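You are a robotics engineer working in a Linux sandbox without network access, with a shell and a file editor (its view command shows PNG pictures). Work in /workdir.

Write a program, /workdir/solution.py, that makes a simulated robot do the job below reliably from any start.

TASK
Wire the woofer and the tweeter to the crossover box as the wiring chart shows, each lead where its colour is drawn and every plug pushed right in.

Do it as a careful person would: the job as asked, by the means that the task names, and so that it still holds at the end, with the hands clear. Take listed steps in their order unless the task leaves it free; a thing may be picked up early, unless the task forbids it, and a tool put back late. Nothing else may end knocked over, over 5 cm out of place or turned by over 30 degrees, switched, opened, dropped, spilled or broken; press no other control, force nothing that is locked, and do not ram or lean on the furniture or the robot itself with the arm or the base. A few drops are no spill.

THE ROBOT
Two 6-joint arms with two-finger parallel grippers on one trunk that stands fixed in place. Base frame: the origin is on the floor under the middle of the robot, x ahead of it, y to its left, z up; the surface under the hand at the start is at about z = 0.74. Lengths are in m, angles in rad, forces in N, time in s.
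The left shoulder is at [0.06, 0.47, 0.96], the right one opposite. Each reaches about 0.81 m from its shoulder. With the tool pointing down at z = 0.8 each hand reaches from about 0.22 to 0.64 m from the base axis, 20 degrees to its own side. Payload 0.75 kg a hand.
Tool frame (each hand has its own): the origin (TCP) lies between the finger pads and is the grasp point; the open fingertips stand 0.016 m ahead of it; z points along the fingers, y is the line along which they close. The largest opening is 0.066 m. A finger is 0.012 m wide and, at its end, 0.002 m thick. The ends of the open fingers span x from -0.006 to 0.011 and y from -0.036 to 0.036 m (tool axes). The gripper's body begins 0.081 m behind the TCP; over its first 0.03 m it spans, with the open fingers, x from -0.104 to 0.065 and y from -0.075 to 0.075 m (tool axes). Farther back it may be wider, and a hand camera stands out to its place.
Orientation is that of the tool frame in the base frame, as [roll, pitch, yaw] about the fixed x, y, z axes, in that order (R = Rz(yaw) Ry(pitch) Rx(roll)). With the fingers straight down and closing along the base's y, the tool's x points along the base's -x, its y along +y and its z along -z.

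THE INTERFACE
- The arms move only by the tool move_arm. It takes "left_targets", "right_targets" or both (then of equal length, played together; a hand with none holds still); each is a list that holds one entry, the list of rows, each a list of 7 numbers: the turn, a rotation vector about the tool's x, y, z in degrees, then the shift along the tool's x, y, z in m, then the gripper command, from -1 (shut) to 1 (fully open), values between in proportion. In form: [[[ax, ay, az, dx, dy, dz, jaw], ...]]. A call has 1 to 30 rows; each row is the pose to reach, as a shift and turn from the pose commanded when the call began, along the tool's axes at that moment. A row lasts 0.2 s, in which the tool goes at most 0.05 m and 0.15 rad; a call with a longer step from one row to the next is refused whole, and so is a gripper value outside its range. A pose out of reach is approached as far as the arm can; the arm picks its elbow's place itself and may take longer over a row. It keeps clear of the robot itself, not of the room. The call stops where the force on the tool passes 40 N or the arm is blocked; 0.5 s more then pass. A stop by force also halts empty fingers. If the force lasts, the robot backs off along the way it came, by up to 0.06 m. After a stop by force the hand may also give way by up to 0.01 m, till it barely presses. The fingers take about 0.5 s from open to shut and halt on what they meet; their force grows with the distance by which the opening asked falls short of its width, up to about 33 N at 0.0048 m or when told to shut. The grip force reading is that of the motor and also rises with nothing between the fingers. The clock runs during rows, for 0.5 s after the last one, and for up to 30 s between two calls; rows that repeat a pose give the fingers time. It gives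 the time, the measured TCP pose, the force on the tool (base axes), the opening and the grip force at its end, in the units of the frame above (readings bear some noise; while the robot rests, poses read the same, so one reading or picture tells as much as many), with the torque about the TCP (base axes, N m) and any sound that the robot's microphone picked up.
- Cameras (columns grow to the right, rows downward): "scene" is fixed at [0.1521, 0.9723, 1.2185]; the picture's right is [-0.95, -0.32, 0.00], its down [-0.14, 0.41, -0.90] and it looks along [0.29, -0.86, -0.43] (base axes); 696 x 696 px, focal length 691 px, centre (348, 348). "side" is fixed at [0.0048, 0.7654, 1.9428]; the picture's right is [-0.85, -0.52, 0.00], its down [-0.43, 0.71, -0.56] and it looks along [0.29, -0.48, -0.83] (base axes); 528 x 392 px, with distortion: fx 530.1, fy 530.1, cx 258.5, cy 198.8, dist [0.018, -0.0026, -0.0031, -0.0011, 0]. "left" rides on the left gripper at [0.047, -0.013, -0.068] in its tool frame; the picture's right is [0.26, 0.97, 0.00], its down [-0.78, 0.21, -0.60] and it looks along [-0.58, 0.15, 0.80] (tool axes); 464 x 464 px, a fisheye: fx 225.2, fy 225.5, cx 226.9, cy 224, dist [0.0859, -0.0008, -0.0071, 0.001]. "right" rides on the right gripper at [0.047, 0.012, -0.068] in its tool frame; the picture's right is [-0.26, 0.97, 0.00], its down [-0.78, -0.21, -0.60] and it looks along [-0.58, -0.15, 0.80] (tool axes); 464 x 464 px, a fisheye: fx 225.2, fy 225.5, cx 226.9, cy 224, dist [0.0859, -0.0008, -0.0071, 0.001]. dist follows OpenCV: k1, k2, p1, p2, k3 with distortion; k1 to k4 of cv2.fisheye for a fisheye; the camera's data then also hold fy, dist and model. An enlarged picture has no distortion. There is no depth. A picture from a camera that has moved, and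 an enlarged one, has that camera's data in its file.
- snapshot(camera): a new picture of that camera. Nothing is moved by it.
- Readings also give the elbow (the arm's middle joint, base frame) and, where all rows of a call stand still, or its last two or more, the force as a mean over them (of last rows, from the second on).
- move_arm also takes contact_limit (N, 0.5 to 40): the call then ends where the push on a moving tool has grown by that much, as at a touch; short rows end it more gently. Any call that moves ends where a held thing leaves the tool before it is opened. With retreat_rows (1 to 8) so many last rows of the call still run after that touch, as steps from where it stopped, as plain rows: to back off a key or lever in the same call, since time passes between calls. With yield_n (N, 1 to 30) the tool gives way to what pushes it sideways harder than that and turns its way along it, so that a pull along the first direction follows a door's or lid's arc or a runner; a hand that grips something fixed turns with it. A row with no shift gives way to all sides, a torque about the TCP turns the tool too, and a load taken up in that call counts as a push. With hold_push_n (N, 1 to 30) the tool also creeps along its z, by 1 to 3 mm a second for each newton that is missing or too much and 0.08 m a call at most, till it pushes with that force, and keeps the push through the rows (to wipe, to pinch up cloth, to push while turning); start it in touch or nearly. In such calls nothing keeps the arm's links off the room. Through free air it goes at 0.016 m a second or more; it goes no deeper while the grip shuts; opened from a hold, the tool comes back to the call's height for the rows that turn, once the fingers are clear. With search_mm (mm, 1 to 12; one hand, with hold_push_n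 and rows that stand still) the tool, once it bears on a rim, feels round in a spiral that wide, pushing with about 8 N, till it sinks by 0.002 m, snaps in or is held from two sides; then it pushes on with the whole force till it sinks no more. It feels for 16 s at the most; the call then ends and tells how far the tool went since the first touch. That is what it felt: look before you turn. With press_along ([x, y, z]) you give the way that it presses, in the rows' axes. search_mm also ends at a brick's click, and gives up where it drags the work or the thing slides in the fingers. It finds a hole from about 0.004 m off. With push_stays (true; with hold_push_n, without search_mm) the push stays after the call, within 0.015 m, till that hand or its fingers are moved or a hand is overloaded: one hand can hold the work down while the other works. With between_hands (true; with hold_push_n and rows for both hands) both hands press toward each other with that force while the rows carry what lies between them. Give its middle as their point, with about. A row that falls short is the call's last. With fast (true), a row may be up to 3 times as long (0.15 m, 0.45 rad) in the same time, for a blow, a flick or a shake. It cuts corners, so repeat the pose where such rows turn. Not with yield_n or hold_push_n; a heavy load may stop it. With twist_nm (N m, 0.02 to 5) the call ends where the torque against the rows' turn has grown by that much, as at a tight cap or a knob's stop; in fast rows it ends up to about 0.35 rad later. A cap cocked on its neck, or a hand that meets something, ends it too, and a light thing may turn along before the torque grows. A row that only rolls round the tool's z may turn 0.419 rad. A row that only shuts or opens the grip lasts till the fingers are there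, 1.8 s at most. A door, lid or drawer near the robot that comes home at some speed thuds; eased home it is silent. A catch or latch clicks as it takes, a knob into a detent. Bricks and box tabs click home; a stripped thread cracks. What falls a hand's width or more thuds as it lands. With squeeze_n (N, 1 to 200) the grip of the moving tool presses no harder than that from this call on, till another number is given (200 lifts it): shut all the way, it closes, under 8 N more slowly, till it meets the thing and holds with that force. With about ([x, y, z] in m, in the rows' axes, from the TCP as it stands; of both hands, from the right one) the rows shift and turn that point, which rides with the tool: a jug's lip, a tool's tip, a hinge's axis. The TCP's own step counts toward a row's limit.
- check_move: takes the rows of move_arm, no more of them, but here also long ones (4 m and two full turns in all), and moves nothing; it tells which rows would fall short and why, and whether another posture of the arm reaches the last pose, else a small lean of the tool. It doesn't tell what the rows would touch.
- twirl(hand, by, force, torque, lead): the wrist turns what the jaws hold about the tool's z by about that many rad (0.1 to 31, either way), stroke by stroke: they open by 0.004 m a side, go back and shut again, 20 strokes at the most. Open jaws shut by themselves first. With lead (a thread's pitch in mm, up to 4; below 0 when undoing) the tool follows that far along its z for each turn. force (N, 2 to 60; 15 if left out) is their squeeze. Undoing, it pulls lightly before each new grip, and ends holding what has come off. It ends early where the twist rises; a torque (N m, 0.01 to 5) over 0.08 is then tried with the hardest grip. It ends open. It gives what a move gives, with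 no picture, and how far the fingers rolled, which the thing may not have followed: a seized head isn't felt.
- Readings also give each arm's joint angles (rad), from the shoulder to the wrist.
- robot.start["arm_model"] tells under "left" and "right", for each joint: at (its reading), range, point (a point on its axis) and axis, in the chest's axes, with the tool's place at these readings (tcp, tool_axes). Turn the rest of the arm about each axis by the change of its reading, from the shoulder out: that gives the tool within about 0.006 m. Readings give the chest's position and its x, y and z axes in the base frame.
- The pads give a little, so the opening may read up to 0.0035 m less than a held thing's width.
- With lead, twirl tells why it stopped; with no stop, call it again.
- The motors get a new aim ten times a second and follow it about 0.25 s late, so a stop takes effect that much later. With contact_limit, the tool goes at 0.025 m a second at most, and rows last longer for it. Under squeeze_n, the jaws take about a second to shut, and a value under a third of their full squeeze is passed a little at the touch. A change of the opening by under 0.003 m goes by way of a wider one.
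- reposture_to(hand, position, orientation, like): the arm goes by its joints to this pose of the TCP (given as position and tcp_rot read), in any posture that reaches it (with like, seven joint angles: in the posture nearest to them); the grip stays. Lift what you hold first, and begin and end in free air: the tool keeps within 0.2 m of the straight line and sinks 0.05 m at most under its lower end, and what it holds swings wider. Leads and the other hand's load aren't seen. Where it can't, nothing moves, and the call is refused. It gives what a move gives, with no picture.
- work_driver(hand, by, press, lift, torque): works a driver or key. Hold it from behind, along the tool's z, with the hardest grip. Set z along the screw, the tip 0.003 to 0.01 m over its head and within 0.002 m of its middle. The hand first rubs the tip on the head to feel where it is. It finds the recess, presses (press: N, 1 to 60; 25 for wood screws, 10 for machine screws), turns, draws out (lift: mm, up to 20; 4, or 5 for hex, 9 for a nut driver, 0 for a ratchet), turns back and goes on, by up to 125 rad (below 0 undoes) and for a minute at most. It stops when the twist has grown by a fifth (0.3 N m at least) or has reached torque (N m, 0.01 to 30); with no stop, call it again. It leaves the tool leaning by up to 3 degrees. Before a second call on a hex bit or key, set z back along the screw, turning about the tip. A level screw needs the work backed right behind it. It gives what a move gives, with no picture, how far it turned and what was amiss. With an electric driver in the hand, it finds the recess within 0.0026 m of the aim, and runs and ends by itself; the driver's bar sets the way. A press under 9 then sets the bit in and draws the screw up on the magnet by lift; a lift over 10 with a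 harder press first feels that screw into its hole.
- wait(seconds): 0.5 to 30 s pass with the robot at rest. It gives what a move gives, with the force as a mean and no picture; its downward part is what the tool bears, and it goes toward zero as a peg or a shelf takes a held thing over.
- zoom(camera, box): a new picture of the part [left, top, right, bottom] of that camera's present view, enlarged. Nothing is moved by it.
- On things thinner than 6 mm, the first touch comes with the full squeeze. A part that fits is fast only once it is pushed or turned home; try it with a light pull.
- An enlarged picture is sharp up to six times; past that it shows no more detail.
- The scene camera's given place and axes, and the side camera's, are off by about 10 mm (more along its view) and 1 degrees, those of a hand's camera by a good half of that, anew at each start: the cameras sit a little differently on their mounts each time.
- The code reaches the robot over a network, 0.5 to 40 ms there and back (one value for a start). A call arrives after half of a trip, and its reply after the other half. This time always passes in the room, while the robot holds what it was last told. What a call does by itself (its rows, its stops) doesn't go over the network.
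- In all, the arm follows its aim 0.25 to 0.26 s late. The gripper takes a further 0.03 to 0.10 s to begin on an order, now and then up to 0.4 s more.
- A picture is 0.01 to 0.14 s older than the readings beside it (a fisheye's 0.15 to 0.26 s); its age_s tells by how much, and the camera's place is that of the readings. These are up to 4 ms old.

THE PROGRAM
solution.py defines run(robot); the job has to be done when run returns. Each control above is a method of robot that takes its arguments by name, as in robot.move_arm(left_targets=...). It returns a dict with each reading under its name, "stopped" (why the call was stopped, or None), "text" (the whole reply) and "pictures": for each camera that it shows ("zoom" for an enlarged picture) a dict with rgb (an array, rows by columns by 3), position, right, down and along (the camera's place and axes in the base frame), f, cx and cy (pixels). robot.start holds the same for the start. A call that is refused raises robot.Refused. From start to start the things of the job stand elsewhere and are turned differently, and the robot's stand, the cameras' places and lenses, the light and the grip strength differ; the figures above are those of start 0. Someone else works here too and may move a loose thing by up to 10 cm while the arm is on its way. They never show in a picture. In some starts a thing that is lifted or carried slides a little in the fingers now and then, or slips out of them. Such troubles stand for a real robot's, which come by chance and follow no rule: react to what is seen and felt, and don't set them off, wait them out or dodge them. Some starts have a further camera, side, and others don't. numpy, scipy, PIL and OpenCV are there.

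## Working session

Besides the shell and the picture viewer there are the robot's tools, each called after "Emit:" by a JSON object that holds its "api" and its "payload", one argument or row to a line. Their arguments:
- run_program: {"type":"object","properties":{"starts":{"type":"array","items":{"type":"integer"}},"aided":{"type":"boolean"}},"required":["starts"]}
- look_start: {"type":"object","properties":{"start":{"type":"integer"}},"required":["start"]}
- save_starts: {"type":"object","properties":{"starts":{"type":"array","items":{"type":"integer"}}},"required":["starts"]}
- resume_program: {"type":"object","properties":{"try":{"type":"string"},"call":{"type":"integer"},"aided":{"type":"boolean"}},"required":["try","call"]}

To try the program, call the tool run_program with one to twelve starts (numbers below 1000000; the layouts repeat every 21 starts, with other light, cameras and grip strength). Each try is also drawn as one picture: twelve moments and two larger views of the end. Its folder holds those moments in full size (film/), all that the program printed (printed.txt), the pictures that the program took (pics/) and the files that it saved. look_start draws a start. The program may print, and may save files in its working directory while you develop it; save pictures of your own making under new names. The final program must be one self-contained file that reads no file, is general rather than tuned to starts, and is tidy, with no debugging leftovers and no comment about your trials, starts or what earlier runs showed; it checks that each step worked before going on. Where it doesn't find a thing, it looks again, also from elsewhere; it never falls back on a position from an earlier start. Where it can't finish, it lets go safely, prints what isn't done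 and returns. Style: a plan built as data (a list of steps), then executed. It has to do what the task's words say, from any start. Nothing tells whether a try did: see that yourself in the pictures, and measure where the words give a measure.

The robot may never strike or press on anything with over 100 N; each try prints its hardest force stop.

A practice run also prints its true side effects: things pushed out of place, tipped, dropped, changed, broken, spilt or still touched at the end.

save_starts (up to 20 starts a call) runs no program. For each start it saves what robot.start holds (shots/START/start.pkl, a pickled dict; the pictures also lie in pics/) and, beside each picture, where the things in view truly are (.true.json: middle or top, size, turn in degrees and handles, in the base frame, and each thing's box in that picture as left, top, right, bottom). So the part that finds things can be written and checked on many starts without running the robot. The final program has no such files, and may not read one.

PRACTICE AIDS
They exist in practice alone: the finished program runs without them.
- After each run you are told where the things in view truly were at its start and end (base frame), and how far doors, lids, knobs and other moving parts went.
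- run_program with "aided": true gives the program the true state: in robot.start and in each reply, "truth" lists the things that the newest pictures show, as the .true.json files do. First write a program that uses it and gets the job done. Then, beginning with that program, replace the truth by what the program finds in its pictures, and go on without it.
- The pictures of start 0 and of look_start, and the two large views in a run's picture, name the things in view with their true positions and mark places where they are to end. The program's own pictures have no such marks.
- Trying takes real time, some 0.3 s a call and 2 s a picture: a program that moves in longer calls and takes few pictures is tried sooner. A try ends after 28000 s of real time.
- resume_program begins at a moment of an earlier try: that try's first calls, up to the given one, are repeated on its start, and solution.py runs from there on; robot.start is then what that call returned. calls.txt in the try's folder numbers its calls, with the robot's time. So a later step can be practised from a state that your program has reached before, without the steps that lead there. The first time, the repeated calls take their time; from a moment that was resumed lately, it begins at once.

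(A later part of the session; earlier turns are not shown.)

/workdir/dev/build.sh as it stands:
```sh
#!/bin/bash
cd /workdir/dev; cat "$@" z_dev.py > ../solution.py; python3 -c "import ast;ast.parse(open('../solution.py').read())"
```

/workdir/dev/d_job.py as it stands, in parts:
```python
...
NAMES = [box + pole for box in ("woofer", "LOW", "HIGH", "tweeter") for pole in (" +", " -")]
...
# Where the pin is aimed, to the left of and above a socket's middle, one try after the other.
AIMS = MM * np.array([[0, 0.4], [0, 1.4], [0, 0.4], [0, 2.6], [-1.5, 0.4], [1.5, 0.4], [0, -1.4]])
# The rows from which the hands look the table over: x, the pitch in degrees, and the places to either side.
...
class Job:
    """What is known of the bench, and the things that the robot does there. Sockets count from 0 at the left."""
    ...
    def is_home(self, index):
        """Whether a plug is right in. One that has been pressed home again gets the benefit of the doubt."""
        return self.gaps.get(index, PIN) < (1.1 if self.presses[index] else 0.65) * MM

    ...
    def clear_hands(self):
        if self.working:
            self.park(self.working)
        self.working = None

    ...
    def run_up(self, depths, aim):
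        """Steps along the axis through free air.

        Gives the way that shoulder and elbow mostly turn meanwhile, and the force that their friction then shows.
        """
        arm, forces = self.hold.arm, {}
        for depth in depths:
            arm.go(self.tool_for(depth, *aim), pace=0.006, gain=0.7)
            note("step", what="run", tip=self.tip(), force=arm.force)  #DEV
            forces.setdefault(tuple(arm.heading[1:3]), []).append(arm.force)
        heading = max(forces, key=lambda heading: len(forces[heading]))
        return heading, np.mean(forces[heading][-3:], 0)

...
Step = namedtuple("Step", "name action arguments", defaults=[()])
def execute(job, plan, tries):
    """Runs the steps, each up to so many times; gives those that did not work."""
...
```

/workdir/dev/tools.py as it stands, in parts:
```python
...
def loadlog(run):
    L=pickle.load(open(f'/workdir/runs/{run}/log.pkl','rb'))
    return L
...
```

```bash
cd /workdir/dev; cat > t97.py <<'EOF'
from tools import *
L=[e for e in loadlog('042_start480') if e['call']<=499]
pairs=[e for e in L if e['kind']=='pairs'][-1]['pairs']
for e in L:
    if e['kind']=='fit' and e['what']=='pair' and e['share']>.7: pairs[e['index']]=e['pose']
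arms={}
for s in('left','right'):
    l=[e for e in L if e['kind']=='look' and e['side']==s][-1]; g=[e for e in L if e['kind']=='go' and e['side']==s][-1]; c=[e for e in L if e['kind']=='send' and e['side']==s][-1]
    arms[s]={k:v.tolist() for k,v in dict(mount=l['mount'],offsets=l['offsets'],sag=g['sag'],friction=g['friction'],heading=g['heading'],command=c['command']).items()}
st=L[0]
open('x_resume.py','w').write(f'''

START = {dict(model=st['start']['arm_model'],chest=st['start']['chest position'],lens=st['lens'])!r}
def run(robot):
    robot.start = dict(robot.start, **robot.wait(seconds=0.5))
    robot.start.update({{"arm_model": START["model"], "chest position": START["chest"], "pictures": {{s: dict(START["lens"][s], rgb=np.full((464,464,3),100,np.uint8)) for s in ("left","right")}}}})
    job = Job(robot)
    for arm in job.arms:
        for k, v in {arms!r}[arm.side].items(): setattr(arm, k, np.array(v))
    job.pairs = list(np.array({np.array(pairs).tolist()!r}))
    job.chart = ('red','black','red','black','yellow','blue','blue','yellow')
    job.gaps = {{i: 0 for i in range(8) if i != 1}}; job.begun = set(range(8)); job.working = job.arms[0]
    job.takes[1] = 3
    wiring = [Step(f"the {{job.chart[i]}} plug in {{NAMES[i]}}", job.connect, (i,)) for i in [3, 4, 0, 1, 2, 6, 5, 7]]
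    checks = [Step(f"a look at {{NAMES[index][:-2]}}", job.inspect, (index, index + 1)) for index in (6, 4, 2, 0)]
    for _ in range(4):
        execute(job, wiring, 4); execute(job, checks, 2)
        if all(map(job.is_home, range(8))): break
    job.clear_hands(); print([job.is_home(i) for i in range(8)])
'''.replace('array(','np.array(').replace('np.np.','np.'))
EOF
python3 t97.py && ./build.sh a_vision.py b_arm.py c_bench.py d_job.py x_resume.py; sed -n 497,501p ../runs/042_start480/calls.txt
```

```text
497 555.7 s zoom
498 558.7 s move_arm
499 558.7 s zoom
500 560.5 s move_arm
501 560.6 s zoom
```

Emit:
{"api": "resume_program", "payload": {
  "try": "042_start480",
  "call": 499,
  "aided": true
}}

```text
start 480: the program crashed; ended at 559 s after 0 calls; force stops 0; side effects: none; picture: runs/045_start480/film.png
truly, at the start (base frame, m): red test lead middle [0.272, 0.303, 0.743]; red plug middle [0.352, 0.385, 0.746], turned -65.0 degrees; red plug middle [0.386, 0.313, 0.746], turned -65.0 degrees; black test lead middle [0.314, 0.108, 0.744]; black plug middle [0.403, 0.182, 0.746], turned -70.0 degrees; black plug middle [0.427, 0.104, 0.746], turned -71.0 degrees; yellow test lead middle [0.361, 0.042, 0.743]; yellow plug middle [0.474, 0.02, 0.746], turned -121.0 degrees; yellow plug middle [0.432, -0.048, 0.746], turned -121.0 degrees; blue test lead middle [0.35, -0.216, 0.743]; blue plug middle [0.463, -0.197, 0.746], turned -101.0 degrees; blue plug middle [0.448, -0.275, 0.746], turned -101.0 degrees; tweeter test box middle [0.593, -0.159, 0.784], turned -89.0 degrees; crossover box middle [0.6, 0.085, 0.782], turned -90.0 degrees; woofer test box middle [0.581, 0.32, 0.784], turned -85.0 degrees
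truly, at the end (base frame, m): red test lead middle [0.403, 0.25, 0.76]; red plug middle [0.493, 0.338, 0.78], turned -85.0 degrees; red plug middle [0.515, 0.176, 0.78], turned -91.0 degrees; black test lead middle [0.459, 0.163, 0.764]; black plug middle [0.498, 0.214, 0.757], turned -58.0 degrees; black plug middle [0.515, 0.123, 0.78], turned -90.0 degrees; yellow test lead middle [0.42, -0.068, 0.763]; yellow plug middle [0.514, 0.047, 0.78], turned -90.0 degrees; yellow plug middle [0.508, -0.186, 0.78], turned -89.0 degrees; blue test lead middle [0.442, -0.031, 0.773]; blue plug middle [0.514, -0.005, 0.78], turned -90.0 degrees; blue plug middle [0.507, -0.134, 0.78], turned -89.0 degrees; woofer test box middle [0.581, 0.32, 0.784], turned -85.0 degrees; thumb nut middle [0.36, -0.485, 0.747], turned -90.0 degrees; grey coil middle [0.44, -0.475, 0.749], turned -65.0 degrees; thumb nut middle [0.39, -0.56, 0.747], turned -90.0 degrees
Traceback (most recent call last):
  File "solution.py", line 1778, in run
    note("start", start={k: v for k, v in robot.start.items() if k != "pictures"}, lens={s: {k: v for k, v in robot.start["pictures"][s].items() if k != "rgb"} for s in ("left", "right")})
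                                                                                                              ~~~~~~~~~~~~~~~~~~~~~~~^^^
KeyError: 'left'
```

```bash
cd /workdir; ls; ls dev dev/old; cp dev/old/036/solution_final.py solution.py; wc -l solution.py; cat dev/z_dev.py; cat dev/x_resume.py; cat dev/t97.py; cat dev/build.sh dev/final.sh
```

```text
dev
pics
runs
shots
solution.py
start0
tmp
dev:
a_vision.py
b_arm.py
build.sh
c_bench.py
d_job.py
ends.py
final.sh
gr.py
head.txt
lay.py
lint.py
mkstate.py
nl.py
old
pics.py
s_state.py
show.py
sub.py
t1.py
t10.py
t11.py
t12.py
t13.py
t14.py
t15.py
t16.py
t17.py
t18.py
t19.py
t2.py
t20.py
t21.py
t22.py
t23.py
t24.py
t25.py
t26.py
t27.py
t28.py
t29.py
t3.py
t30.py
t31.py
t32.py
t33.py
t34.py
t35.py
t36.py
t37.py
t38.py
t39.py
t4.py
t40.py
t41.py
t42.py
t43.py
t44.py
t45.py
t46.py
t47.py
t48.py
t49.py
t5.py
t50.py
t51.py
t52.py
t53.py
t54.py
t55.py
t56.py
t57.py
t58.py
t59.py
t6.py
t60.py
t61.py
t62.py
t63.py
t64.py
t65.py
t66.py
t67.py
t68.py
t69.py
t7.py
t70.py
t71.py
t8.py
t9.py
t90.py
t91.py
t92.py
t93.py
t94.py
t95.py
t96.py
t97.py
tl.py
tools.py
tr.py
x_exp1.py
x_exp2.py
x_exp3.py
x_exp4.py
x_exp5.py
x_exp6.py
x_exp7.py
x_haul.py
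x_link.py
x_resume.py
z_dev.py

dev/old:
016
018
020
022
026
029
030
031
032
033
034
035
036
a_vision.py
b_arm.py
c_bench.py
d_job.py
1680 solution.py

#DEV-BEGIN
import pickle, traceback
from copy import deepcopy
np.set_printoptions(linewidth=200, suppress=True, precision=1)
LOG = []
LAST = {}


def note(kind, **what):
    if "reply" in what:
        what["truth"] = what["reply"].get("truth")
        what["reply"] = {k: v for k, v in what["reply"].items() if k not in ("pictures", "truth", "arm_model")}
    if "view" in what:
        what.pop("view")
        what.update(pic=LAST["pic"], truth=LAST["truth"])
    LOG.append(dict(kind=kind, call=LAST.get("n", 0), **deepcopy(what)))


class Spy:
    def __init__(self, robot):
        self.r, self.start, self.Refused = robot, robot.start, robot.Refused

    def __getattr__(self, name):
        def call(**kw):
            reply = getattr(self.r, name)(**kw)
            LAST["n"] = LAST.get("n", 0) + 1
            if reply.get("pictures"):
                pic = dict(list(reply["pictures"].values())[0])
                pic["rgb"] = cv2.imencode(".png", pic["rgb"])[1]
                LAST.update(pic=pic, truth=reply.get("truth"))
            return reply
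        return call


_run = run


def run(robot):
    note("start", start={k: v for k, v in robot.start.items() if k != "pictures"}, lens={s: {k: v for k, v in robot.start["pictures"][s].items() if k != "rgb"} for s in ("left", "right")})
    try:
        _run(Spy(robot))
    except Exception:
        print(traceback.format_exc())
    try:
        for cam in ("scene",):
            p = robot.snapshot(camera=cam)
            note("end", truth=p.get("truth"))
    except Exception:
        pass
    pickle.dump(LOG, open("log.pkl", "wb"))
#DEV-END


START = {'model': {'left': {'at': [0.69639, 0.07976, 0.00017, 1.50796, -0.00175, 1.56416, 0.69551], 'range': [[-3.05433, 3.05433], [-1.81514, 1.22173], [0.0, 0.0], [0.03491, 3.10669], [-3.05433, 3.05433], [-1.8326, 2.19911], [-3.05433, 3.05433]], 'point': [[0.06, 0.47, -0.048], [0.06, 0.47, 0.0], [0.06, 0.47, 0.0], [0.1239, 0.4166, 0.2943], [0.2773, 0.2883, 0.2909], [0.354, 0.2242, 0.2892], [0.3533, 0.225, 0.1845]], 'axis': [[0.0, 0.0, -1.0], [0.6414, 0.7672, 0.0], [0.0, 0.0, 0.0], [0.6414, 0.7672, 0.0], [-0.7671, 0.6413, 0.0169], [0.6414, 0.7672, 0.0017], [0.0068, -0.0079, 0.9999]], 'slides': [False, False, False, False, False, False, False], 'tcp': [0.3527, 0.2258, 0.0895], 'tool_axes': [[-1.0, 0.0, 0.006], [0.0001, 1.0, 0.0079], [-0.006, 0.0079, -1.0]]}, 'right': {'at': [0.97162, 0.60161, 0.0, 0.93026, 0.00035, 1.62543, 0.96936], 'range': [[-3.05433, 3.05433], [-1.81514, 1.22173], [0.0, 0.0], [0.03491, 3.10669], [-3.05433, 3.05433], [-1.8326, 2.19911], [-3.05433, 3.05433]], 'point': [[0.06, -0.47, -0.0481], [0.06, -0.47, 0.0], [0.06, -0.47, 0.0], [0.1834, -0.2893, 0.2136], [0.2962, -0.1242, 0.2214], [0.3525, -0.0417, 0.2254], [0.3516, -0.043, 0.1206]], 'axis': [[0.0, 0.0, 1.0], [-0.8258, 0.564, 0.0], [0.0, 0.0, 0.0], [-0.8258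, 0.564, 0.0], [0.5636, 0.8252, 0.039], [-0.8258, 0.564, 0.0003], [-0.009, -0.0126, -0.9999]], 'slides': [False, False, False, False, False, False, False], 'tcp': [0.3508, -0.0442, 0.0256], 'tool_axes': [[-1.0, -0.0013, 0.0082], [-0.0014, 0.9999, -0.0126], [-0.0082, -0.0126, -0.9999]]}}, 'chest': [-0.0001, 0.0001, 0.96], 'lens': {'left': {'position': np.array([0.3 , 0.21, 1.12]), 'right': np.array([-0.26,  0.97,  0.01]), 'down': np.array([0.78, 0.2 , 0.59]), 'along': np.array([ 0.57,  0.16, -0.81]), 'f': 225.2, 'cx': 226.9, 'cy': 224.0, 'fy': 225.5, 'dist': np.array([ 0.09, -0.  , -0.01,  0.  ]), 'model': 'fisheye', 'age_s': 0.197}, 'right': {'position': np.array([ 0.3 , -0.03,  1.05]), 'right': np.array([ 0.25,  0.97, -0.01]), 'down': np.array([ 0.78, -0.2 ,  0.59]), 'along': np.array([ 0.57, -0.16, -0.81]), 'f': 225.2, 'cx': 226.9, 'cy': 224.0, 'fy': 225.5, 'dist': np.array([ 0.09, -0.  , -0.01,  0.  ]), 'model': 'fisheye', 'age_s': 0.23}}}
def run(robot):
    robot.start = dict(robot.start, **robot.wait(seconds=0.5))
    robot.start.update({"arm_model": START["model"], "chest position": START["chest"], "pictures": {s: dict(START["lens"][s], rgb=np.full((464,464,3),100,np.uint8)) for s in ("left","right")}})
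    job = Job(robot)
    for arm in job.arms:
        for k, v in {'left': {'mount': [[0.25715330837781414, -0.7713671979090435, -0.5821209685110952, 0.03563044207811914], [0.9663695178124498, 0.20617219957256494, 0.15369768757643643, -0.010531976442050723], [0.0014598059043088646, -0.6020678284988834, 0.7984436103153191, -0.05902945228165401], [0.0, 0.0, 0.0, 1.0]], 'offsets': [0.00953094411201687, -0.0015398790460573236, 5.965439389370826e-05, 0.03164664098845774, -0.048095903897613194, -0.0021421206273228143], 'sag': [0.002075641898515942, -0.00999273640857173, -0.0051654261810872865, -0.01035546095832716, -0.003976441572430295, 0.009280654402489846], 'friction': [0.002556311603835678, 0.019469868766820993, 0.0070698383663671, 0.0032, 0.004740050983345484, 0.0024994730279106207], 'heading': [-1.0, 1.0, 1.0, -1.0, -1.0, 1.0], 'command': [[-0.9652166637254558, -0.0742398991552334, 0.250689508037579, 0.48350519019222066], [-0.058300399212133036, 0.9958114651332597, 0.07043145150324677, 0.3181308367851484], [-0.2548683101493958, 0.053366312244421364, -0.9655020358337013, 0.859066303890856], [0.0, 0.0, 0.0, 1.0]]}, 'right': {'mount': [[-0.25558217025189633, -0.7733656495084915, -0.5801580184825852, 0.04816884440441552], [0.9667871652020559, -0.20480607229106065, -0.15289555243133024, 0.013698164457068071], [-0.0005757168605674055, -0.5999667031702826, 0.8000247643898769, -0.0661459317238386], [0.0, 0.0, 0.0, 1.0]], 'offsets': [-0.0014186732292166802, -0.0006386490360119165, 0.000897743819296999, -0.035678342682941, 0.024748896744415282, -0.03696720435655409], 'sag': [0.011243472227758776, 0.019136916506087707, -0.012298173256943226, -0.025542794019990784, 0.0103154248333325, 0.016498899688291845], 'friction': [0.0023861175296102113, 0.025373024401675635, 0.006734964578296434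, 0.0024863540336813603, 0.0019860931723681722, 0.0032], 'heading': [-1.0, -1.0, 1.0, 1.0, 1.0, -1.0], 'command': [[-0.9725339460726977, 0.047007691964170116, 0.227964910967605, 0.3237862914574664], [0.05623276361219384, 0.9978338698740231, 0.03413860613395992, -0.434743891844214], [-0.22586633222506072, 0.04602005028719797, -0.9730706834237496, 0.9822924413231857], [0.0, 0.0, 0.0, 1.0]]}}[arm.side].items(): setattr(arm, k, np.array(v))
    job.pairs = list(np.array([[[0.99746320002991, -0.0711511337949598, -0.0021635031277498647, 0.5120390720471487], [0.07114678906403814, 0.9974638048198735, -0.0020229879235201032, 0.30374822327469436], [0.002301953945956993, 0.0018639297071468433, 0.9999956133774174, 0.7802550437582744], [0.0, 0.0, 0.0, 1.0]], [[0.9998366265338623, 0.018035951086932598, -0.0011936120708850733, 0.5292257360692872], [-0.018039413741908514, 0.9998329046176293, -0.0029567542547322026, 0.13929054878170458], [0.0011400847487052863, 0.002977803261535117, 0.9999949164343294, 0.7797639141966567], [0.0, 0.0, 0.0, 1.0]], [[0.9998200227109454, 0.01891829284916332, 0.0014214014062921825, 0.5268189120443864], [-0.01891651861284211, 0.9998202834172248, -0.001251475557043898, 0.01114661376981069], [-0.0014448217379704098, 0.001224362353707405, 0.9999982067118783, 0.7794068509934813], [0.0, 0.0, 0.0, 1.0]], [[0.9999944110975978, -0.0025736667048975185, 0.002134013416332437, 0.5165442617421705], [0.0025774418250455932, 0.9999951151818682, -0.0017681645964233966, -0.1688917202642822], [-0.002129452325714471, 0.0017736550097585014, 0.9999961597829758, 0.7799090049867943], [0.0, 0.0, 0.0, 1.0]]]))
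    job.chart = ('red','black','red','black','yellow','blue','blue','yellow')
    job.gaps = {i: 0 for i in range(8) if i != 1}; job.begun = set(range(8)); job.working = job.arms[0]
    job.takes[1] = 3
    wiring = [Step(f"the {job.chart[i]} plug in {NAMES[i]}", job.connect, (i,)) for i in [3, 4, 0, 1, 2, 6, 5, 7]]
    checks = [Step(f"a look at {NAMES[index][:-2]}", job.inspect, (index, index + 1)) for index in (6, 4, 2, 0)]
    for _ in range(4):
        execute(job, wiring, 4); execute(job, checks, 2)
        if all(map(job.is_home, range(8))): break
    job.clear_hands(); print([job.is_home(i) for i in range(8)])
from tools import *
L=[e for e in loadlog('042_start480') if e['call']<=499]
pairs=[e for e in L if e['kind']=='pairs'][-1]['pairs']
for e in L:
    if e['kind']=='fit' and e['what']=='pair' and e['share']>.7: pairs[e['index']]=e['pose']
arms={}
for s in('left','right'):
    l=[e for e in L if e['kind']=='look' and e['side']==s][-1]; g=[e for e in L if e['kind']=='go' and e['side']==s][-1]; c=[e for e in L if e['kind']=='send' and e['side']==s][-1]
    arms[s]={k:v.tolist() for k,v in dict(mount=l['mount'],offsets=l['offsets'],sag=g['sag'],friction=g['friction'],heading=g['heading'],command=c['command']).items()}
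st=L[0]
open('x_resume.py','w').write(f'''

START = {dict(model=st['start']['arm_model'],chest=st['start']['chest position'],lens=st['lens'])!r}
def run(robot):
    robot.start = dict(robot.start, **robot.wait(seconds=0.5))
    robot.start.update({{"arm_model": START["model"], "chest position": START["chest"], "pictures": {{s: dict(START["lens"][s], rgb=np.full((464,464,3),100,np.uint8)) for s in ("left","right")}}}})
    job = Job(robot)
    for arm in job.arms:
        for k, v in {arms!r}[arm.side].items(): setattr(arm, k, np.array(v))
    job.pairs = list(np.array({np.array(pairs).tolist()!r}))
    job.chart = ('red','black','red','black','yellow','blue','blue','yellow')
    job.gaps = {{i: 0 for i in range(8) if i != 1}}; job.begun = set(range(8)); job.working = job.arms[0]
    job.takes[1] = 3
    wiring = [Step(f"the {{job.chart[i]}} plug in {{NAMES[i]}}", job.connect, (i,)) for i in [3, 4, 0, 1, 2, 6, 5, 7]]
    checks = [Step(f"a look at {{NAMES[index][:-2]}}", job.inspect, (index, index + 1)) for index in (6, 4, 2, 0)]
    for _ in range(4):
        execute(job, wiring, 4); execute(job, checks, 2)
        if all(map(job.is_home, range(8))): break
    job.clear_hands(); print([job.is_home(i) for i in range(8)])
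'''.replace('array(','np.array(').replace('np.np.','np.'))
#!/bin/bash
cd /workdir/dev; cat "$@" z_dev.py > ../solution.py; python3 -c "import ast;ast.parse(open('../solution.py').read())"
#!/bin/bash
cd /workdir/dev
{ cat head.txt; cat a_vision.py b_arm.py c_bench.py d_job.py | grep -v '#DEV'; } > ../solution.py
python3 -c "import ast;ast.parse(open('../solution.py').read())"
```

```bash
cd /workdir/dev; cat d_job.py
```

```text
# ---------------------------------------------------------------- the job

CLEAR = TABLE + 0.125
NAMES = [box + pole for box in ("woofer", "LOW", "HIGH", "tweeter") for pole in (" +", " -")]
CROSSOVER = (1, 2)
HALF_FRONTS = (0.08, 0.066, 0.066, 0.08)
BOX_TOP = 0.05
LIKELY = 0.58  # the score from which a plug counts as found
# Where the pin is aimed, to the left of and above a socket's middle, one try after the other.
AIMS = MM * np.array([[0, 0.4], [0, 1.4], [0, 0.4], [0, 2.6], [-1.5, 0.4], [1.5, 0.4], [0, -1.4]])
# The rows from which the hands look the table over: x, the pitch in degrees, and the places to either side.
SWEEPS = ((0.31, 12, (0.06, 0.24, 0.42)), (0.38, 20, (0.0, 0.15, 0.33)), (0.27, 2, (0.13, 0.33, 0.53)))
# The hand's way with a lead hanging from it, from where the far plug is to lie; y is toward the held plug's socket.
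DANGLING = np.array([[-0.02, 0, 0.2], [0.05, -0.02, 0.41], [0.05, -0.02, 0.34], [0, 0, 0.24], [0, 0.11, 0.12]])
PATIENCE = 3000  # s after which no step is repeated


class Job:
    """What is known of the bench, and the things that the robot does there. Sockets count from 0 at the left."""

    def __init__(self, robot):
        self.robot = robot
        self.arms = [Arm(robot, "left"), Arm(robot, "right")]
        self.working = None
        self.hold = None
        self.pairs = []
        self.chart = None
        self.loose = {colour: [] for colour in COLOURS}  # (score, pose) of the plugs on the table, the surest first
        self.missed = []  # where a plug was thought to lie and did not
        self.gaps = {}  # for each socket with a plug in it, how much of the pin shows
        self.begun = set()  # the sockets at which a plug has been pushed
        self.takes = Counter()  # for each socket, how often in a row the taking of its plug has been begun
        self.fumbles = Counter()
        self.grips_tried = Counter()
        self.presses = Counter()
        self.snags = Counter()
        self.crossings = Counter()
        self.laid = []  # where plugs have been laid down

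    # ------------------------------------------------------------ the bench as known

    @property
    def time(self):
        return max(arm.reply["t"] for arm in self.arms)

    def socket(self, index):
        return self.pairs[index // 2] @ pose((0, SOCKET_SIDE * (1 - 2 * (index % 2)), 0))

    def plugged(self, index):
        """The pose of the plug that sticks in a socket."""
        return self.socket(index) @ pose((-self.gaps[index], 0, 0)) @ SEATED

    def plugged_solids(self):
        return [apply(self.plugged(index), solid * [1.05, 1.3, 1.3])
                for index in self.gaps for solid in PLUG_SOLIDS[:2]]

    def is_home(self, index):
        """Whether a plug is right in. One that has been pressed home again gets the benefit of the doubt."""
        return self.gaps.get(index, PIN) < (1.1 if self.presses[index] else 0.65) * MM

    def sticks_out(self, index):
        return index in self.gaps and not self.is_home(index)

    def open_sockets(self, colour):
        return [index for index in range(8) if self.chart[index] == colour and index not in self.gaps]

    def ends(self, colour):
        """The poses of a lead's plugs, as far as they are known."""
        return ([self.plugged(index) for index in self.gaps if self.chart[index] == colour]
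                + [plug for score, plug in self.loose[colour] if score >= LIKELY])

    def on_bench(self, points, margin=2 * MM):
        """Which points lie on the open table, at least so far before the boxes."""
        free = (np.abs(points[:, 1]) < 0.65) & (points[:, 0] > 0.15)
        for pair in self.pairs:
            local = apply(inv(pair), points)
            free &= (local[:, 0] < -margin) | (np.abs(local[:, 1]) > 0.11 + margin)
        return free & (points[:, 0] < max(pair[0, 3] for pair in self.pairs) + 0.06)

    def room(self, points):
        """The least distance from these points to the boxes."""
        gaps = []
        for pair, half in zip(self.pairs, HALF_FRONTS):
            x, y, z = apply(inv(pair), points).T
            gaps.append(np.max([-x, np.abs(y) - half, z - BOX_TOP], 0).min())
        return min(gaps)

    # ------------------------------------------------------------ choosing holds and places

    def socket_holds(self, index):
        """For each arm and pitch, the easiest way to push a plug into a socket; the easier ones of these."""
        holds = []
        for arm in self.arms:
            for pitch in np.array([16, 21, 26, 31, 37]) * DEG:
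                in_hand, choices = plug_in_hand(pitch), []
                for lean in np.array([0, 10, 20, 28]) * DEG * -arm.outward:
                    pushed = self.socket(index) @ pose((15 * MM, 0, 0), (lean, 0, 0)) @ SEATED @ inv(in_hand)
                    strain = max(arm.strain(shifted(pushed, by)) for by in ((0, 0, 0), (-0.03, 0, 0.075)))
                    choices.append(Hold(strain + 1.2 * pitch ** 2 + 2 * lean ** 2, arm, index, in_hand, lean))
                holds.append(easiest(choices))
        return [hold for hold in holds if hold.cost < easiest(holds).cost + 0.9]

    def best_hold(self, plug, holds, skews=(-24, -12, 12, 24)):
        """Of these holds, the easiest when the plug has first to be taken from where it lies."""
        others = [other for colour in COLOURS for other in self.ends(colour) if 1e-6 < apart(other, plug) < 0.1]
        fixed = [self.plugged(index) @ pose((x, 0, 0)) for index in self.gaps for x in (4 * MM, -14 * MM)
                 if apart(self.plugged(index), plug) < 0.15]
        ways = [(0, AJAR, 0), (0, 17 * MM, 0.25)] + [(skew * DEG, AJAR, (skew / 45) ** 2) for skew in skews]
        choices = []
        for hold in holds:
            for skew, opening, cost in ways:
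                choice = replace(hold, skew=skew, opening=opening)
                tool = choice.tool_at(plug)
                points = hand_points(tool, opening)
                room = min(self.room(points), room_by_plugs(points, fixed))
                choice.cost += cost + 2 * max(0, 1 - room / (4 * MM)) ** 2
                choice.cost += 0.3 * np.clip(1 - room_by_plugs(points, others) / (3 * MM), 0, 2) ** 2
                if not choices or choice.cost < easiest(choices).cost:
                    choice.cost += 0.7 * max(hold.arm.strain(drawn_up(tool, height)) for height in (0, 0.08)) ** 1.5
                    choices.append(choice)
        return easiest(choices)

    def moving_hold(self, plug, index):
        """A hold on the barrel, the sleeve, the pin or the cable by which to move a plug; each time another one."""
        holds = {}
        for back in np.array([2, 10, 20, -22, 34]) * MM:
            choices = [Hold(pitch ** 2, arm, index, plug_in_hand(pitch, back))
                       for arm in self.arms for pitch in np.array([3, 16, 26, 37]) * DEG]
            holds[back] = self.best_hold(plug, choices, skews=(-24, 24) * int(back == 2 * MM))
        back = min(holds, key=lambda back: holds[back].cost + 15 * abs(back) + 0.7 * self.grips_tried[index, back])
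        self.grips_tried[index, back] += 1
        return holds[back]

    def free_spot(self, hold, foreseen):
        """A place for the plug in the hand, handy for its socket and clear of other leads, present and foreseen."""
        colour, here = self.chart[hold.index], (hold.arm.tool @ hold.plug)[:3, 3]
        lines = [lead_line(*self.ends(other)) for other in COLOURS if other != colour and len(self.ends(other)) == 2]
        others = [plug for other in COLOURS if other != colour for _, plug in self.loose[other]]
        side, holds = 1 if hold.index == self.chart.index(colour) else -1, self.socket_holds(hold.index)

        def rough_cost(spot):
            cost = 2 * np.linalg.norm(spot[:2, 3] - here[:2]) + 2 * apart(spot, self.socket(hold.index))
            cost += 1.5 * nearness(spot, foreseen, 0.035) + sum(0.6 * nearness(spot, [line], 0.025) for line in lines)
            cost += sum(0.3 * np.exp(-(apart(spot, tried) / 0.04) ** 2) for tried in self.laid)
            for twin in self.ends(colour):
                cost += 30 * (max(0, apart(spot, twin) - 0.25) + max(0, 0.04 - side * (spot[1, 3] - twin[1, 3])))
            return cost + hold.arm.strain(shifted(spot @ inv(hold.taken), (0, 0, 0.06)))

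        def full_cost(spot):
            own = [lead_line(spot, twin) for twin in self.ends(colour)]
            covering = sum(0.6 * nearness(plug, own, 0.03) for plug in others)
            return rough_cost(spot) + covering + self.best_hold(spot, holds, skews=()).cost

        places = grid(self.socket(hold.index)[0, 3] + np.arange(-8, 0) * 0.022, here[1] + span(0.18, 0.02),
                      [TABLE + HALF_WIDTH])
        places = places[self.on_bench(places, 0.065) & ~self.on_bench(places, 0.125)]
        spots = sorted((level(place, yaw) for place in places for yaw in span(20 * DEG, 20 * DEG)), key=rough_cost)
        return min(spots[:40], key=full_cost, default=lying(hold.arm.tool @ hold.taken))

    # ------------------------------------------------------------ getting about

    def park(self, arm):
        arm.travel(hand_pose((0.32, 0.44 * arm.outward, 0.97), pitch=10 * DEG), CLEAR + 0.03, FULL_OPENING)

    def use(self, arm):
        """Makes room for this arm."""
        if self.working not in (None, arm):
            self.park(self.working)
        self.working = arm
        return arm

    def clear_hands(self):
        if self.working:
            self.park(self.working)
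        self.working = None

    def let_go(self):
        """After a trouble: leaves the plug in its socket or lays it down, and lifts the open hand."""
        arm, hold = self.working, self.hold
        if arm is None:
            return
        try:
            if hold:
                arm.grip(0)
                if arm.opening > 2 * MM and not (hold.index in self.gaps and self.tip()[0] > 7 * MM):
                    self.gaps.pop(hold.index, None)
                    self.lay_down()
        finally:
            self.hold = None
            arm.grip(max(AJAR, arm.opening))
            arm.go(shifted(arm.tool, (-0.008, 0, max(0.01, CLEAR - arm.tool[2, 3]))), pace=0.02)

    # ------------------------------------------------------------ looking round

    def calibrate_cameras(self):
        for arm in self.arms:
            self.park(arm)
            for turn in (25, -50, 0):
                picture = self.robot.snapshot(camera=arm.side)["pictures"][arm.side]
                mount = calibrate_mount(picture, arm.mount, arm.opening)
                if mount is not None:
                    arm.mount = mount
                    break
                arm.go(arm.tool @ pose(turn=(0, 0, turn * DEG)))
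            else:
                raise Trouble(f"the {arm.side} camera does not show its fingers")

    def find_boxes(self):
        sightings = []
        for x, places in ((0.36, (0.29, 0.07)), (0.33, (0.4, 0.17))):
            for arm in self.arms:
                for y in np.multiply(places, arm.outward):
                    self.use(arm).travel(hand_pose((x, y, 0.88), pitch=42 * DEG), CLEAR, FULL_OPENING)
                    for side in (0.075, -0.075):
                        view = arm.look(np.array([0.52, y + side, TABLE + SOCKET_HEIGHT]), 0.26)
                        sightings += [Sighting(arm, fit) for fit in find_pairs(view)]
            if len(group_sightings(sightings)) == 4:
                break
        else:
            raise Trouble("the four pairs of sockets are not all in sight")
        self.pairs = calibrate(self.arms, sightings)
        for arm in self.arms[::-1]:
            for pair in self.pairs[::-arm.outward]:
                spot = pair @ hand_pose((-0.085, 0, 0.05), pitch=22 * DEG)
                if arm.strain(spot) < 1:
                    self.use(arm).travel(spot, CLEAR)
                    sightings += [Sighting(arm, fit) for fit in find_pairs(arm.look(pair[:3, 3] - (0, 0, 0.01), 0.14))]
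        self.pairs = calibrate(self.arms, sightings)
        note("pairs", pairs=self.pairs, n=len(sightings), offsets=[a.offsets for a in self.arms])  #DEV
        if len(self.pairs) != 4 or abs(apart(*self.pairs[1:3]) - 0.128) > 0.012:
            raise Trouble("the sockets seen are not those of a crossover between two speakers")

    def read_wiring(self):
        crossover = upright((self.pairs[1] + self.pairs[2]) / 2)
        for arm in sorted(self.arms, key=lambda arm: -arm.outward * crossover[1, 3]):
            for back, yaw in ((0.14, 0), (0.2, 8), (0.2, -8)):
                spot = hand_pose((-back, -0.02 * arm.outward, 0.14), (yaw - 5 * arm.outward) * DEG, 35 * DEG)
                self.use(arm).travel(crossover @ spot, CLEAR, FULL_OPENING)
                self.chart = read_chart(arm.look(apply(crossover, (0.25, 0, 0.13)), 0.48), crossover)
                if self.chart:
                    return
        raise Trouble("the wiring chart could not be read")

    def doubt(self, colour, plug):
        """What speaks against a plug there: it was missed there, or would lie in a box, far aside or off its lead."""
        aside = plug[0, 3] < 0.22 or not self.pairs[3][1, 3] - 0.15 < plug[1, 3] < self.pairs[0][1, 3] + 0.15
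        in_box = self.room(plug[None, :3, 3]) < 3.5 * MM
        too_far = any(apart(plug, self.plugged(index)) > CABLE_LENGTH + 0.06
                      for index in self.gaps if self.chart[index] == colour)
        return 0.1 * sum(apart(plug, spot) < 0.02 for spot in self.missed) + 0.2 * (aside or in_box) + too_far

    def note_plugs(self, view, colours):
        """Adds what a view shows to the loose plugs."""
        view.hidden += hull_mask(view, self.plugged_solids(), 1)
        found = find_plugs(view, colours, self.on_bench)
        note("plugs", found=[(c, s, f.pose, f.share) for c, s, f in found], fits=[(f.pose, f.points, f.good, f.seen) for _, _, f in found])  #DEV
        for colour in colours:
            fresh = [(score - self.doubt(colour, fit.pose), lying(fit.pose))
                     for seen, score, fit in found if seen == colour]
            kept = []
            for score, plug in sorted(fresh + self.loose[colour], key=lambda entry: -entry[0]):
                offsets = [apply(inv(other), plug[:3, 3]) for _, other in kept]
                if score > 0.45 and all(np.linalg.norm(offset / (3, 1, 1)) > 0.011 for offset in offsets):
                    kept.append((score, plug))
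            self.loose[colour] = kept[:len(self.open_sockets(colour))]

    def find_leads(self, colours=tuple(COLOURS), near=0.5):
        """Looks the table over, beginning near that y, till the loose plugs of these colours are found."""

        def lacking(sure):
            return [c for c in colours if sum(score > sure for score, _ in self.loose[c]) < len(self.open_sockets(c))]

        self.loose.update({colour: [] for colour in colours})
        for x, pitch, places in SWEEPS:
            for y in sorted(set(places) | set(np.negative(places)), key=lambda y: abs(y - near)):
< truncated lines 278-484 >
...         if not np.allclose(corner, path[-1]):
                path += between(path[-1], corner, 0.025, 0.4)
        for count, tool in enumerate(path[1:]):
            arm.go(tool, pace=pace, rest=0, free=False)
            note("tug", tug=arm.tug, force=arm.force)  #DEV
            if arm.tug > limit + 1.5 * self.snags[hold.index]:
                self.snags[hold.index] += 1
                passed = [T for T in path[:count] if self.on_bench((T @ hold.taken)[None, :3, 3], 0.06)]
                slack = (path[:1] + passed)[-1]
                arm.go(slack, free=False)
                self.put_down(lying(slack @ hold.taken))
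                raise Trouble(f"a lead pulls at the {self.chart[hold.index]} plug")

    def lay_down(self, foreseen=()):
        """Lays the plug in the hand at a free place."""
        hold, arm = self.hold, self.hold.arm
        if self.tip()[0] > -0.03:
            arm.go(arm.tool @ pose(-0.035 * hold.plug[:3, 0]), pace=0.012, rest=0)
        spot = self.free_spot(hold, foreseen)
        note("lay", spot=spot, at=arm.tool @ hold.plug)  #DEV
        self.laid.append(spot)
        self.carry(arm.route(spot @ inv(hold.taken), TABLE + 0.085))
        self.put_down(spot)

    def check_hold(self):
        """Sees that the plug is in the hand, and how it sits there."""
        arm, colour = self.hold.arm, self.chart[self.hold.index]
        if not 9 * MM < arm.opening < 14.5 * MM:
            raise Trouble(f"the fingers are {arm.opening / MM:.0f} mm apart, which is not the width of a plug")
        guess = arm.tool @ squared_up(self.hold.plug)
        view = arm.look(apply(guess, (3 * MM, 0, 0)), 0.07)
        fit = fit_plug(view, colour, guess, [1.5 * MM, 0.3 * MM, 0.7 * MM, 2 * DEG, 1.5 * DEG, 0.7 * DEG])
        if fit.share < 0.75 or abs(fit.change[4]) > 2.5 * DEG:
            fit = track_plug(view, colour, guess, grid(span(8 * MM, MM), [0], span(3 * MM, MM)),
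                             grid([0], span(25 * DEG, 5 * DEG), [0]),
                             [4 * MM, 0.3 * MM, 1.5 * MM, 2 * DEG, 8 * DEG, 0.7 * DEG])
        note("fit", what="hold", fits=[(fit.pose, fit.points, fit.good, fit.seen)], held=inv(arm.tool) @ fit.pose, share=fit.share, cov=fit.covariance, change=fit.change, pose=fit.pose, colour=colour)  #DEV
        if fit.share < 0.5:
            raise Trouble(f"the {colour} plug does not show between the fingers as it should")
        if unit(fit.pose[:3, 3] - view.place[:3, 3]) @ fit.pose[:3, 0] > np.cos(18 * DEG):
            raise Trouble(f"the {colour} plug sits too steeply in the fingers")
        self.hold.plug = inv(arm.tool) @ fit.pose
        crowded = arm.opening > 12.2 * MM or covered_share(view, colour, fit.pose) > 0.33
        if crowded and self.crossings[self.hold.index] < 3:
            self.crossings[self.hold.index] += 1
            self.fumbles[self.hold.index] = 0
            raise Trouble(f"another lead seems to be between the fingers with the {colour} plug")

    def take(self, index):
        """Takes the plug for a socket. One that lies badly or has just been fumbled is first laid somewhere better."""
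        plug, holds = self.come_over(index), self.socket_holds(index)
        self.fumbles[index] += 1
        for moves in range(2):
            fumbled = moves == 0 and self.fumbles[index] % 2 == 0
            if fumbled or self.best_hold(plug, holds).cost > easiest(holds).cost + 1.5 + moves:
                self.grasp(plug, self.moving_hold(plug, index))
                self.lay_down()
                plug = self.come_over(index)
        self.grasp(plug, self.best_hold(plug, holds))
        self.check_hold()
        if abs((inv(self.hold.taken) @ self.hold.plug)[0, 3]) > 7 * MM:
            raise Trouble(f"the fingers hold the {self.chart[index]} plug too near an end")
        self.fumbles[index] = 0

    # ------------------------------------------------------------ plugging in

    def tool_for(self, *tip):
        """The tool's pose that has the pin along the socket's axis, with its tip there in the socket's frame."""
        return self.socket(self.hold.index) @ pose(tip - TIP, (self.hold.lean, 0, 0)) @ inv(self.hold.plug)

    def tip(self):
        return apply(inv(self.socket(self.hold.index)) @ self.hold.arm.tool @ self.hold.plug, TIP)

    def finger_room(self, tool):
        return self.room(hand_points(tool, 2 * HALF_WIDTH))

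    def run_up(self, depths, aim):
        """Steps along the axis through free air.

        Gives the way that shoulder and elbow mostly turn meanwhile, and the force that their friction then shows.
        """
        arm, forces = self.hold.arm, {}
        for depth in depths:
            arm.go(self.tool_for(depth, *aim), pace=0.006, gain=0.7)
            note("step", what="run", tip=self.tip(), force=arm.force)  #DEV
            forces.setdefault(tuple(arm.heading[1:3]), []).append(arm.force)
        heading = max(forces, key=lambda heading: len(forces[heading]))
        return heading, np.mean(forces[heading][-3:], 0)

    def push(self, aim, heading, drag):
        """Pushes the plug in step by step till it has snapped home, giving way sideways once the pin is in.

        Gives how much of the pin is thought to show then, or None if the pin has met the socket's rim.
        """
        arm, axes = self.hold.arm, self.socket(self.hold.index)[:3, :3]
        sag, tip, load, owed, since_snap = arm.sag, self.tip(), np.zeros(3), 0, 0
        try:
            for _ in range(30):
                entered = tip[0] > 4 * MM
                if entered and tuple(arm.heading[1:3]) == heading:
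                    arm.give_way(axes @ (np.clip(load, -5, 5) * (0, 0.9, 1.3)))
                deeper = self.tool_for(tip[0] + 2.5 * MM, *(tip[1:] if entered else aim))
                arm.go(deeper, pace=0.006, gain=0.8, free=False)
                gained, tip = self.tip()[0] - tip[0], self.tip()
                load = axes.T @ (arm.force - drag)
                owed += 2.5 * MM - gained
                since_snap += since_snap > 0 or "snap" in (arm.reply.get("heard") or "")
                note("step", what="push", tip=tip, force=load, owed=owed)  #DEV
                if since_snap > 3 or (since_snap > 1 and load[0] < -12):
                    break
                if since_snap == 0 and tip[0] < 7 * MM and owed > (5.5 if tip[0] < 3.2 * MM else 10) * MM:
                    return None
                too_hard = load[0] < -26 or np.linalg.norm(arm.force) > (30 if tip[0] > PIN else 33)
                if too_hard or (since_snap == 0 and tip[0] > PIN + 7 * MM) or self.finger_room(arm.tool) < 0:
                    break
            return 0 if since_snap else max(2 * MM, PIN - tip[0])
        finally:
            arm.relax(sag)

    def put_in(self):
        arm, index = self.hold.arm, self.hold.index
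        self.carry(arm.route(self.tool_for(-0.035, 0, 0.075), CLEAR))
        for aim in AIMS:
            arm.go(self.tool_for(-0.022, 0, 0.075), self.tool_for(0.002, 0, 0.075))
            self.sight_pair(arm, index)
            arm.go(self.tool_for(-0.024, 0, 0.065), self.tool_for(-0.03, *aim), self.tool_for(-0.02, *aim), pace=0.02)
            self.check_hold()
            half_in = self.tool_for(PIN / 2, 0, 0)
            if self.finger_room(half_in) < 2 * MM or arm.strain(half_in) > self.hold.cost + 1:
                raise Trouble(f"the {self.chart[index]} plug has slid too far in the fingers")
            heading, drag = self.run_up(MM * np.array([-14, -9, -5, -2]), aim)
            self.begun.add(index)
            self.gaps[index] = PIN / 2
            gap = self.push(aim, heading, drag)
            if gap is not None:
                return self.leave(gap)
            arm.go(self.tool_for(-0.02, *self.tip()[1:]), pace=0.008, rest=0)
            del self.gaps[index]
        raise Trouble(f"the {self.chart[index]} plug does not find the socket {NAMES[index]}")

    def leave(self, gap):
        """Lets go of a plug in its socket, and looks how far it is in."""
        arm, index = self.hold.arm, self.hold.index
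        self.hold, self.gaps[index] = None, gap
        arm.grip(AJAR)
        arm.go(shifted(arm.tool, (-0.004, 0, 0.025)), pace=0.015, rest=0)
        arm.go(shifted(arm.tool, (-0.002, 0, 0.035)), opening=FULL_OPENING, rest=3)
        self.measure_gap(self.sight_pair(arm, index), index)

    def take_in_socket(self, index):
        """Takes hold of a plug that sticks in its socket; gives what the run-up to it has shown."""
        hold, depth = easiest(self.socket_holds(index)), PIN - self.gaps[index]
        arm, self.hold = self.use(hold.arm), hold
        arm.travel(self.tool_for(depth - 0.012, 0, 0.03), CLEAR - 0.02, AJAR, rest=1)
        arm.go(self.tool_for(depth - 0.012, 0, 0), pace=0.01, rest=0)
        heading, drag = self.run_up(depth + MM * np.array([-7, -3, 0]), (0, 0))
        hold.plug = hold.plug @ pose((depth - self.tip()[0], 0, 0))
        arm.grip(0)
        return heading, drag

    def press_home(self, index):
        self.presses[index] += 1
        gap = self.push((0, 0), *self.take_in_socket(index))
        self.leave(self.gaps[index] if gap is None else gap)

    def pull_out(self, index):
        """Draws a plug out of its socket and keeps it in the hand."""
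        self.presses[index] = 0
        self.take_in_socket(index)
        self.hold.arm.go(self.tool_for(-0.02, 0, 0), pace=0.004)
        self.check_hold()
        del self.gaps[index]

    def lay_out(self, index):
        """Lifts a lead by its other end till the plug for a socket hangs free, and lays it out afresh."""
        colour = self.chart[index]
        twin = next(end for end in range(8) if self.chart[end] == colour and end != index)
        if twin in self.gaps:
            self.inspect(twin)
        if twin in self.gaps:
            self.pull_out(twin)
        else:
            plug = self.come_over(twin)
            self.grasp(plug, self.moving_hold(plug, twin))
        arm, self.loose[colour] = self.hold.arm, []
        spot = self.free_spot(replace(self.hold, index=index), ())
        places = spot[:3, 3] + DANGLING * (1, np.sign(index - twin), 1)
        ways = [[hand_pose(place, pitch=pitch * DEG) for place in places] for pitch in (20, 30, 40, 50)]
        self.carry(min(ways, key=lambda way: max(map(arm.strain, way))), limit=6.5)
        self.loose[colour] = [(LIKELY, spot)]
        self.lay_down()

    # ------------------------------------------------------------ the steps

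    def connect(self, index):
        """Sees to it that the plug which the chart shows at a socket is right in."""
        if index in self.begun and not self.is_home(index):
            self.inspect(index)
        if self.gaps.get(index, 0) > 2 * MM and self.presses[index] >= 4:
            self.pull_out(index)
            self.lay_down()
        if index not in self.gaps:
            self.takes[index] += 1
            if self.takes[index] % 5 == 0:
                self.lay_out(index)
            self.take(index)
            self.takes[index] = 0
            self.put_in()
        for _ in range(2):
            if self.sticks_out(index):
                self.press_home(index)
        if not self.is_home(index):
            raise Trouble(f"the {self.chart[index]} plug is not right in the socket {NAMES[index]}")

    def foresee(self, index, earlier):
        """The lines of the other leads that get laid anew by wiring the earlier sockets."""
        ends = [self.socket(end) @ SEATED if end in (*earlier, *self.gaps) else self.plug_for(end) for end in range(8)]
        colours = {self.chart[end] for end in earlier if end not in self.gaps} - {self.chart[index]}
        return [lead_line(*(T for T, own in zip(ends, self.chart) if own == colour)) for colour in colours]

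    def make_way(self, index, earlier):
        """Moves the plug for a socket aside if wiring the earlier sockets would lay a lead on it."""
        if index in self.gaps or all(end in self.gaps for end in earlier):
            return
        plug = self.come_over(index)
        foreseen = self.foresee(index, earlier)
        if clearance(plug, foreseen) < 0.034:
            self.grasp(plug, self.moving_hold(plug, index))
            self.lay_down(foreseen)

    def wiring_steps(self):
        lies = [self.plug_for(index) for index in range(8)]
        order = wiring_order(self.chart, lies, [self.socket(index) @ SEATED for index in range(8)])

        def threatened(index, earlier):
            return clearance(lies[index], self.foresee(index, earlier)) < 0.05

        waiting = {index: order[:rank] for rank, index in enumerate(order) if threatened(index, order[:rank])}
        steps = []
        for rank, index in enumerate(order):
            for other in [other for other in waiting if threatened(other, order[:rank + 1])]:
                earlier = waiting.pop(other)
                steps.append(Step(f"the plug for {NAMES[other]} out of the way", self.make_way, (other, earlier)))
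            steps.append(Step(f"the {self.chart[index]} plug in {NAMES[index]}", self.connect, (index,)))
        return steps


# ---------------------------------------------------------------- the plan

Step = namedtuple("Step", "name action arguments", defaults=[()])


def execute(job, plan, tries):
    """Runs the steps, each up to so many times; gives those that did not work."""
    failed, troubles = [], (Trouble, job.robot.Refused, ValueError, cv2.error)
    for step in plan:
        for _ in range(tries if job.time < PATIENCE else 1):
            try:
                note("step", what="begin", name=step.name)  #DEV
                step.action(*step.arguments)
                break
            except troubles as trouble:
                print(f"{step.name}: {trouble}")
                note("trouble", text=f"{step.name}: {trouble}")  #DEV
                try:
                    job.let_go()
                except troubles as trouble:
                    print(f"letting go: {trouble}")
                    note("trouble", text=f"letting go: {trouble}")  #DEV
        else:
            failed.append(step)
    return failed


def run(robot):
    job = Job(robot)
    survey = [Step("the hand cameras", job.calibrate_cameras), Step("the boxes", job.find_boxes),
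              Step("the chart", job.read_wiring), Step("the leads", job.find_leads)]
    if not any(execute(job, [step], 3) for step in survey):
        wiring = job.wiring_steps()
        checks = [Step(f"a look at {NAMES[index][:-2]}", job.inspect, (index, index + 1)) for index in (6, 4, 2, 0)]
        for _ in range(5):
            execute(job, wiring, 4)
            execute(job, checks, 2)
            if all(map(job.is_home, range(8))) or job.time > PATIENCE:
                break
    execute(job, [Step("the hands clear", job.clear_hands)], 2)
    undone = [NAMES[index] for index in range(8) if not job.is_home(index)]
    print("Not done: the plugs for " + ", ".join(undone) if undone else "All eight plugs are right in.")
```

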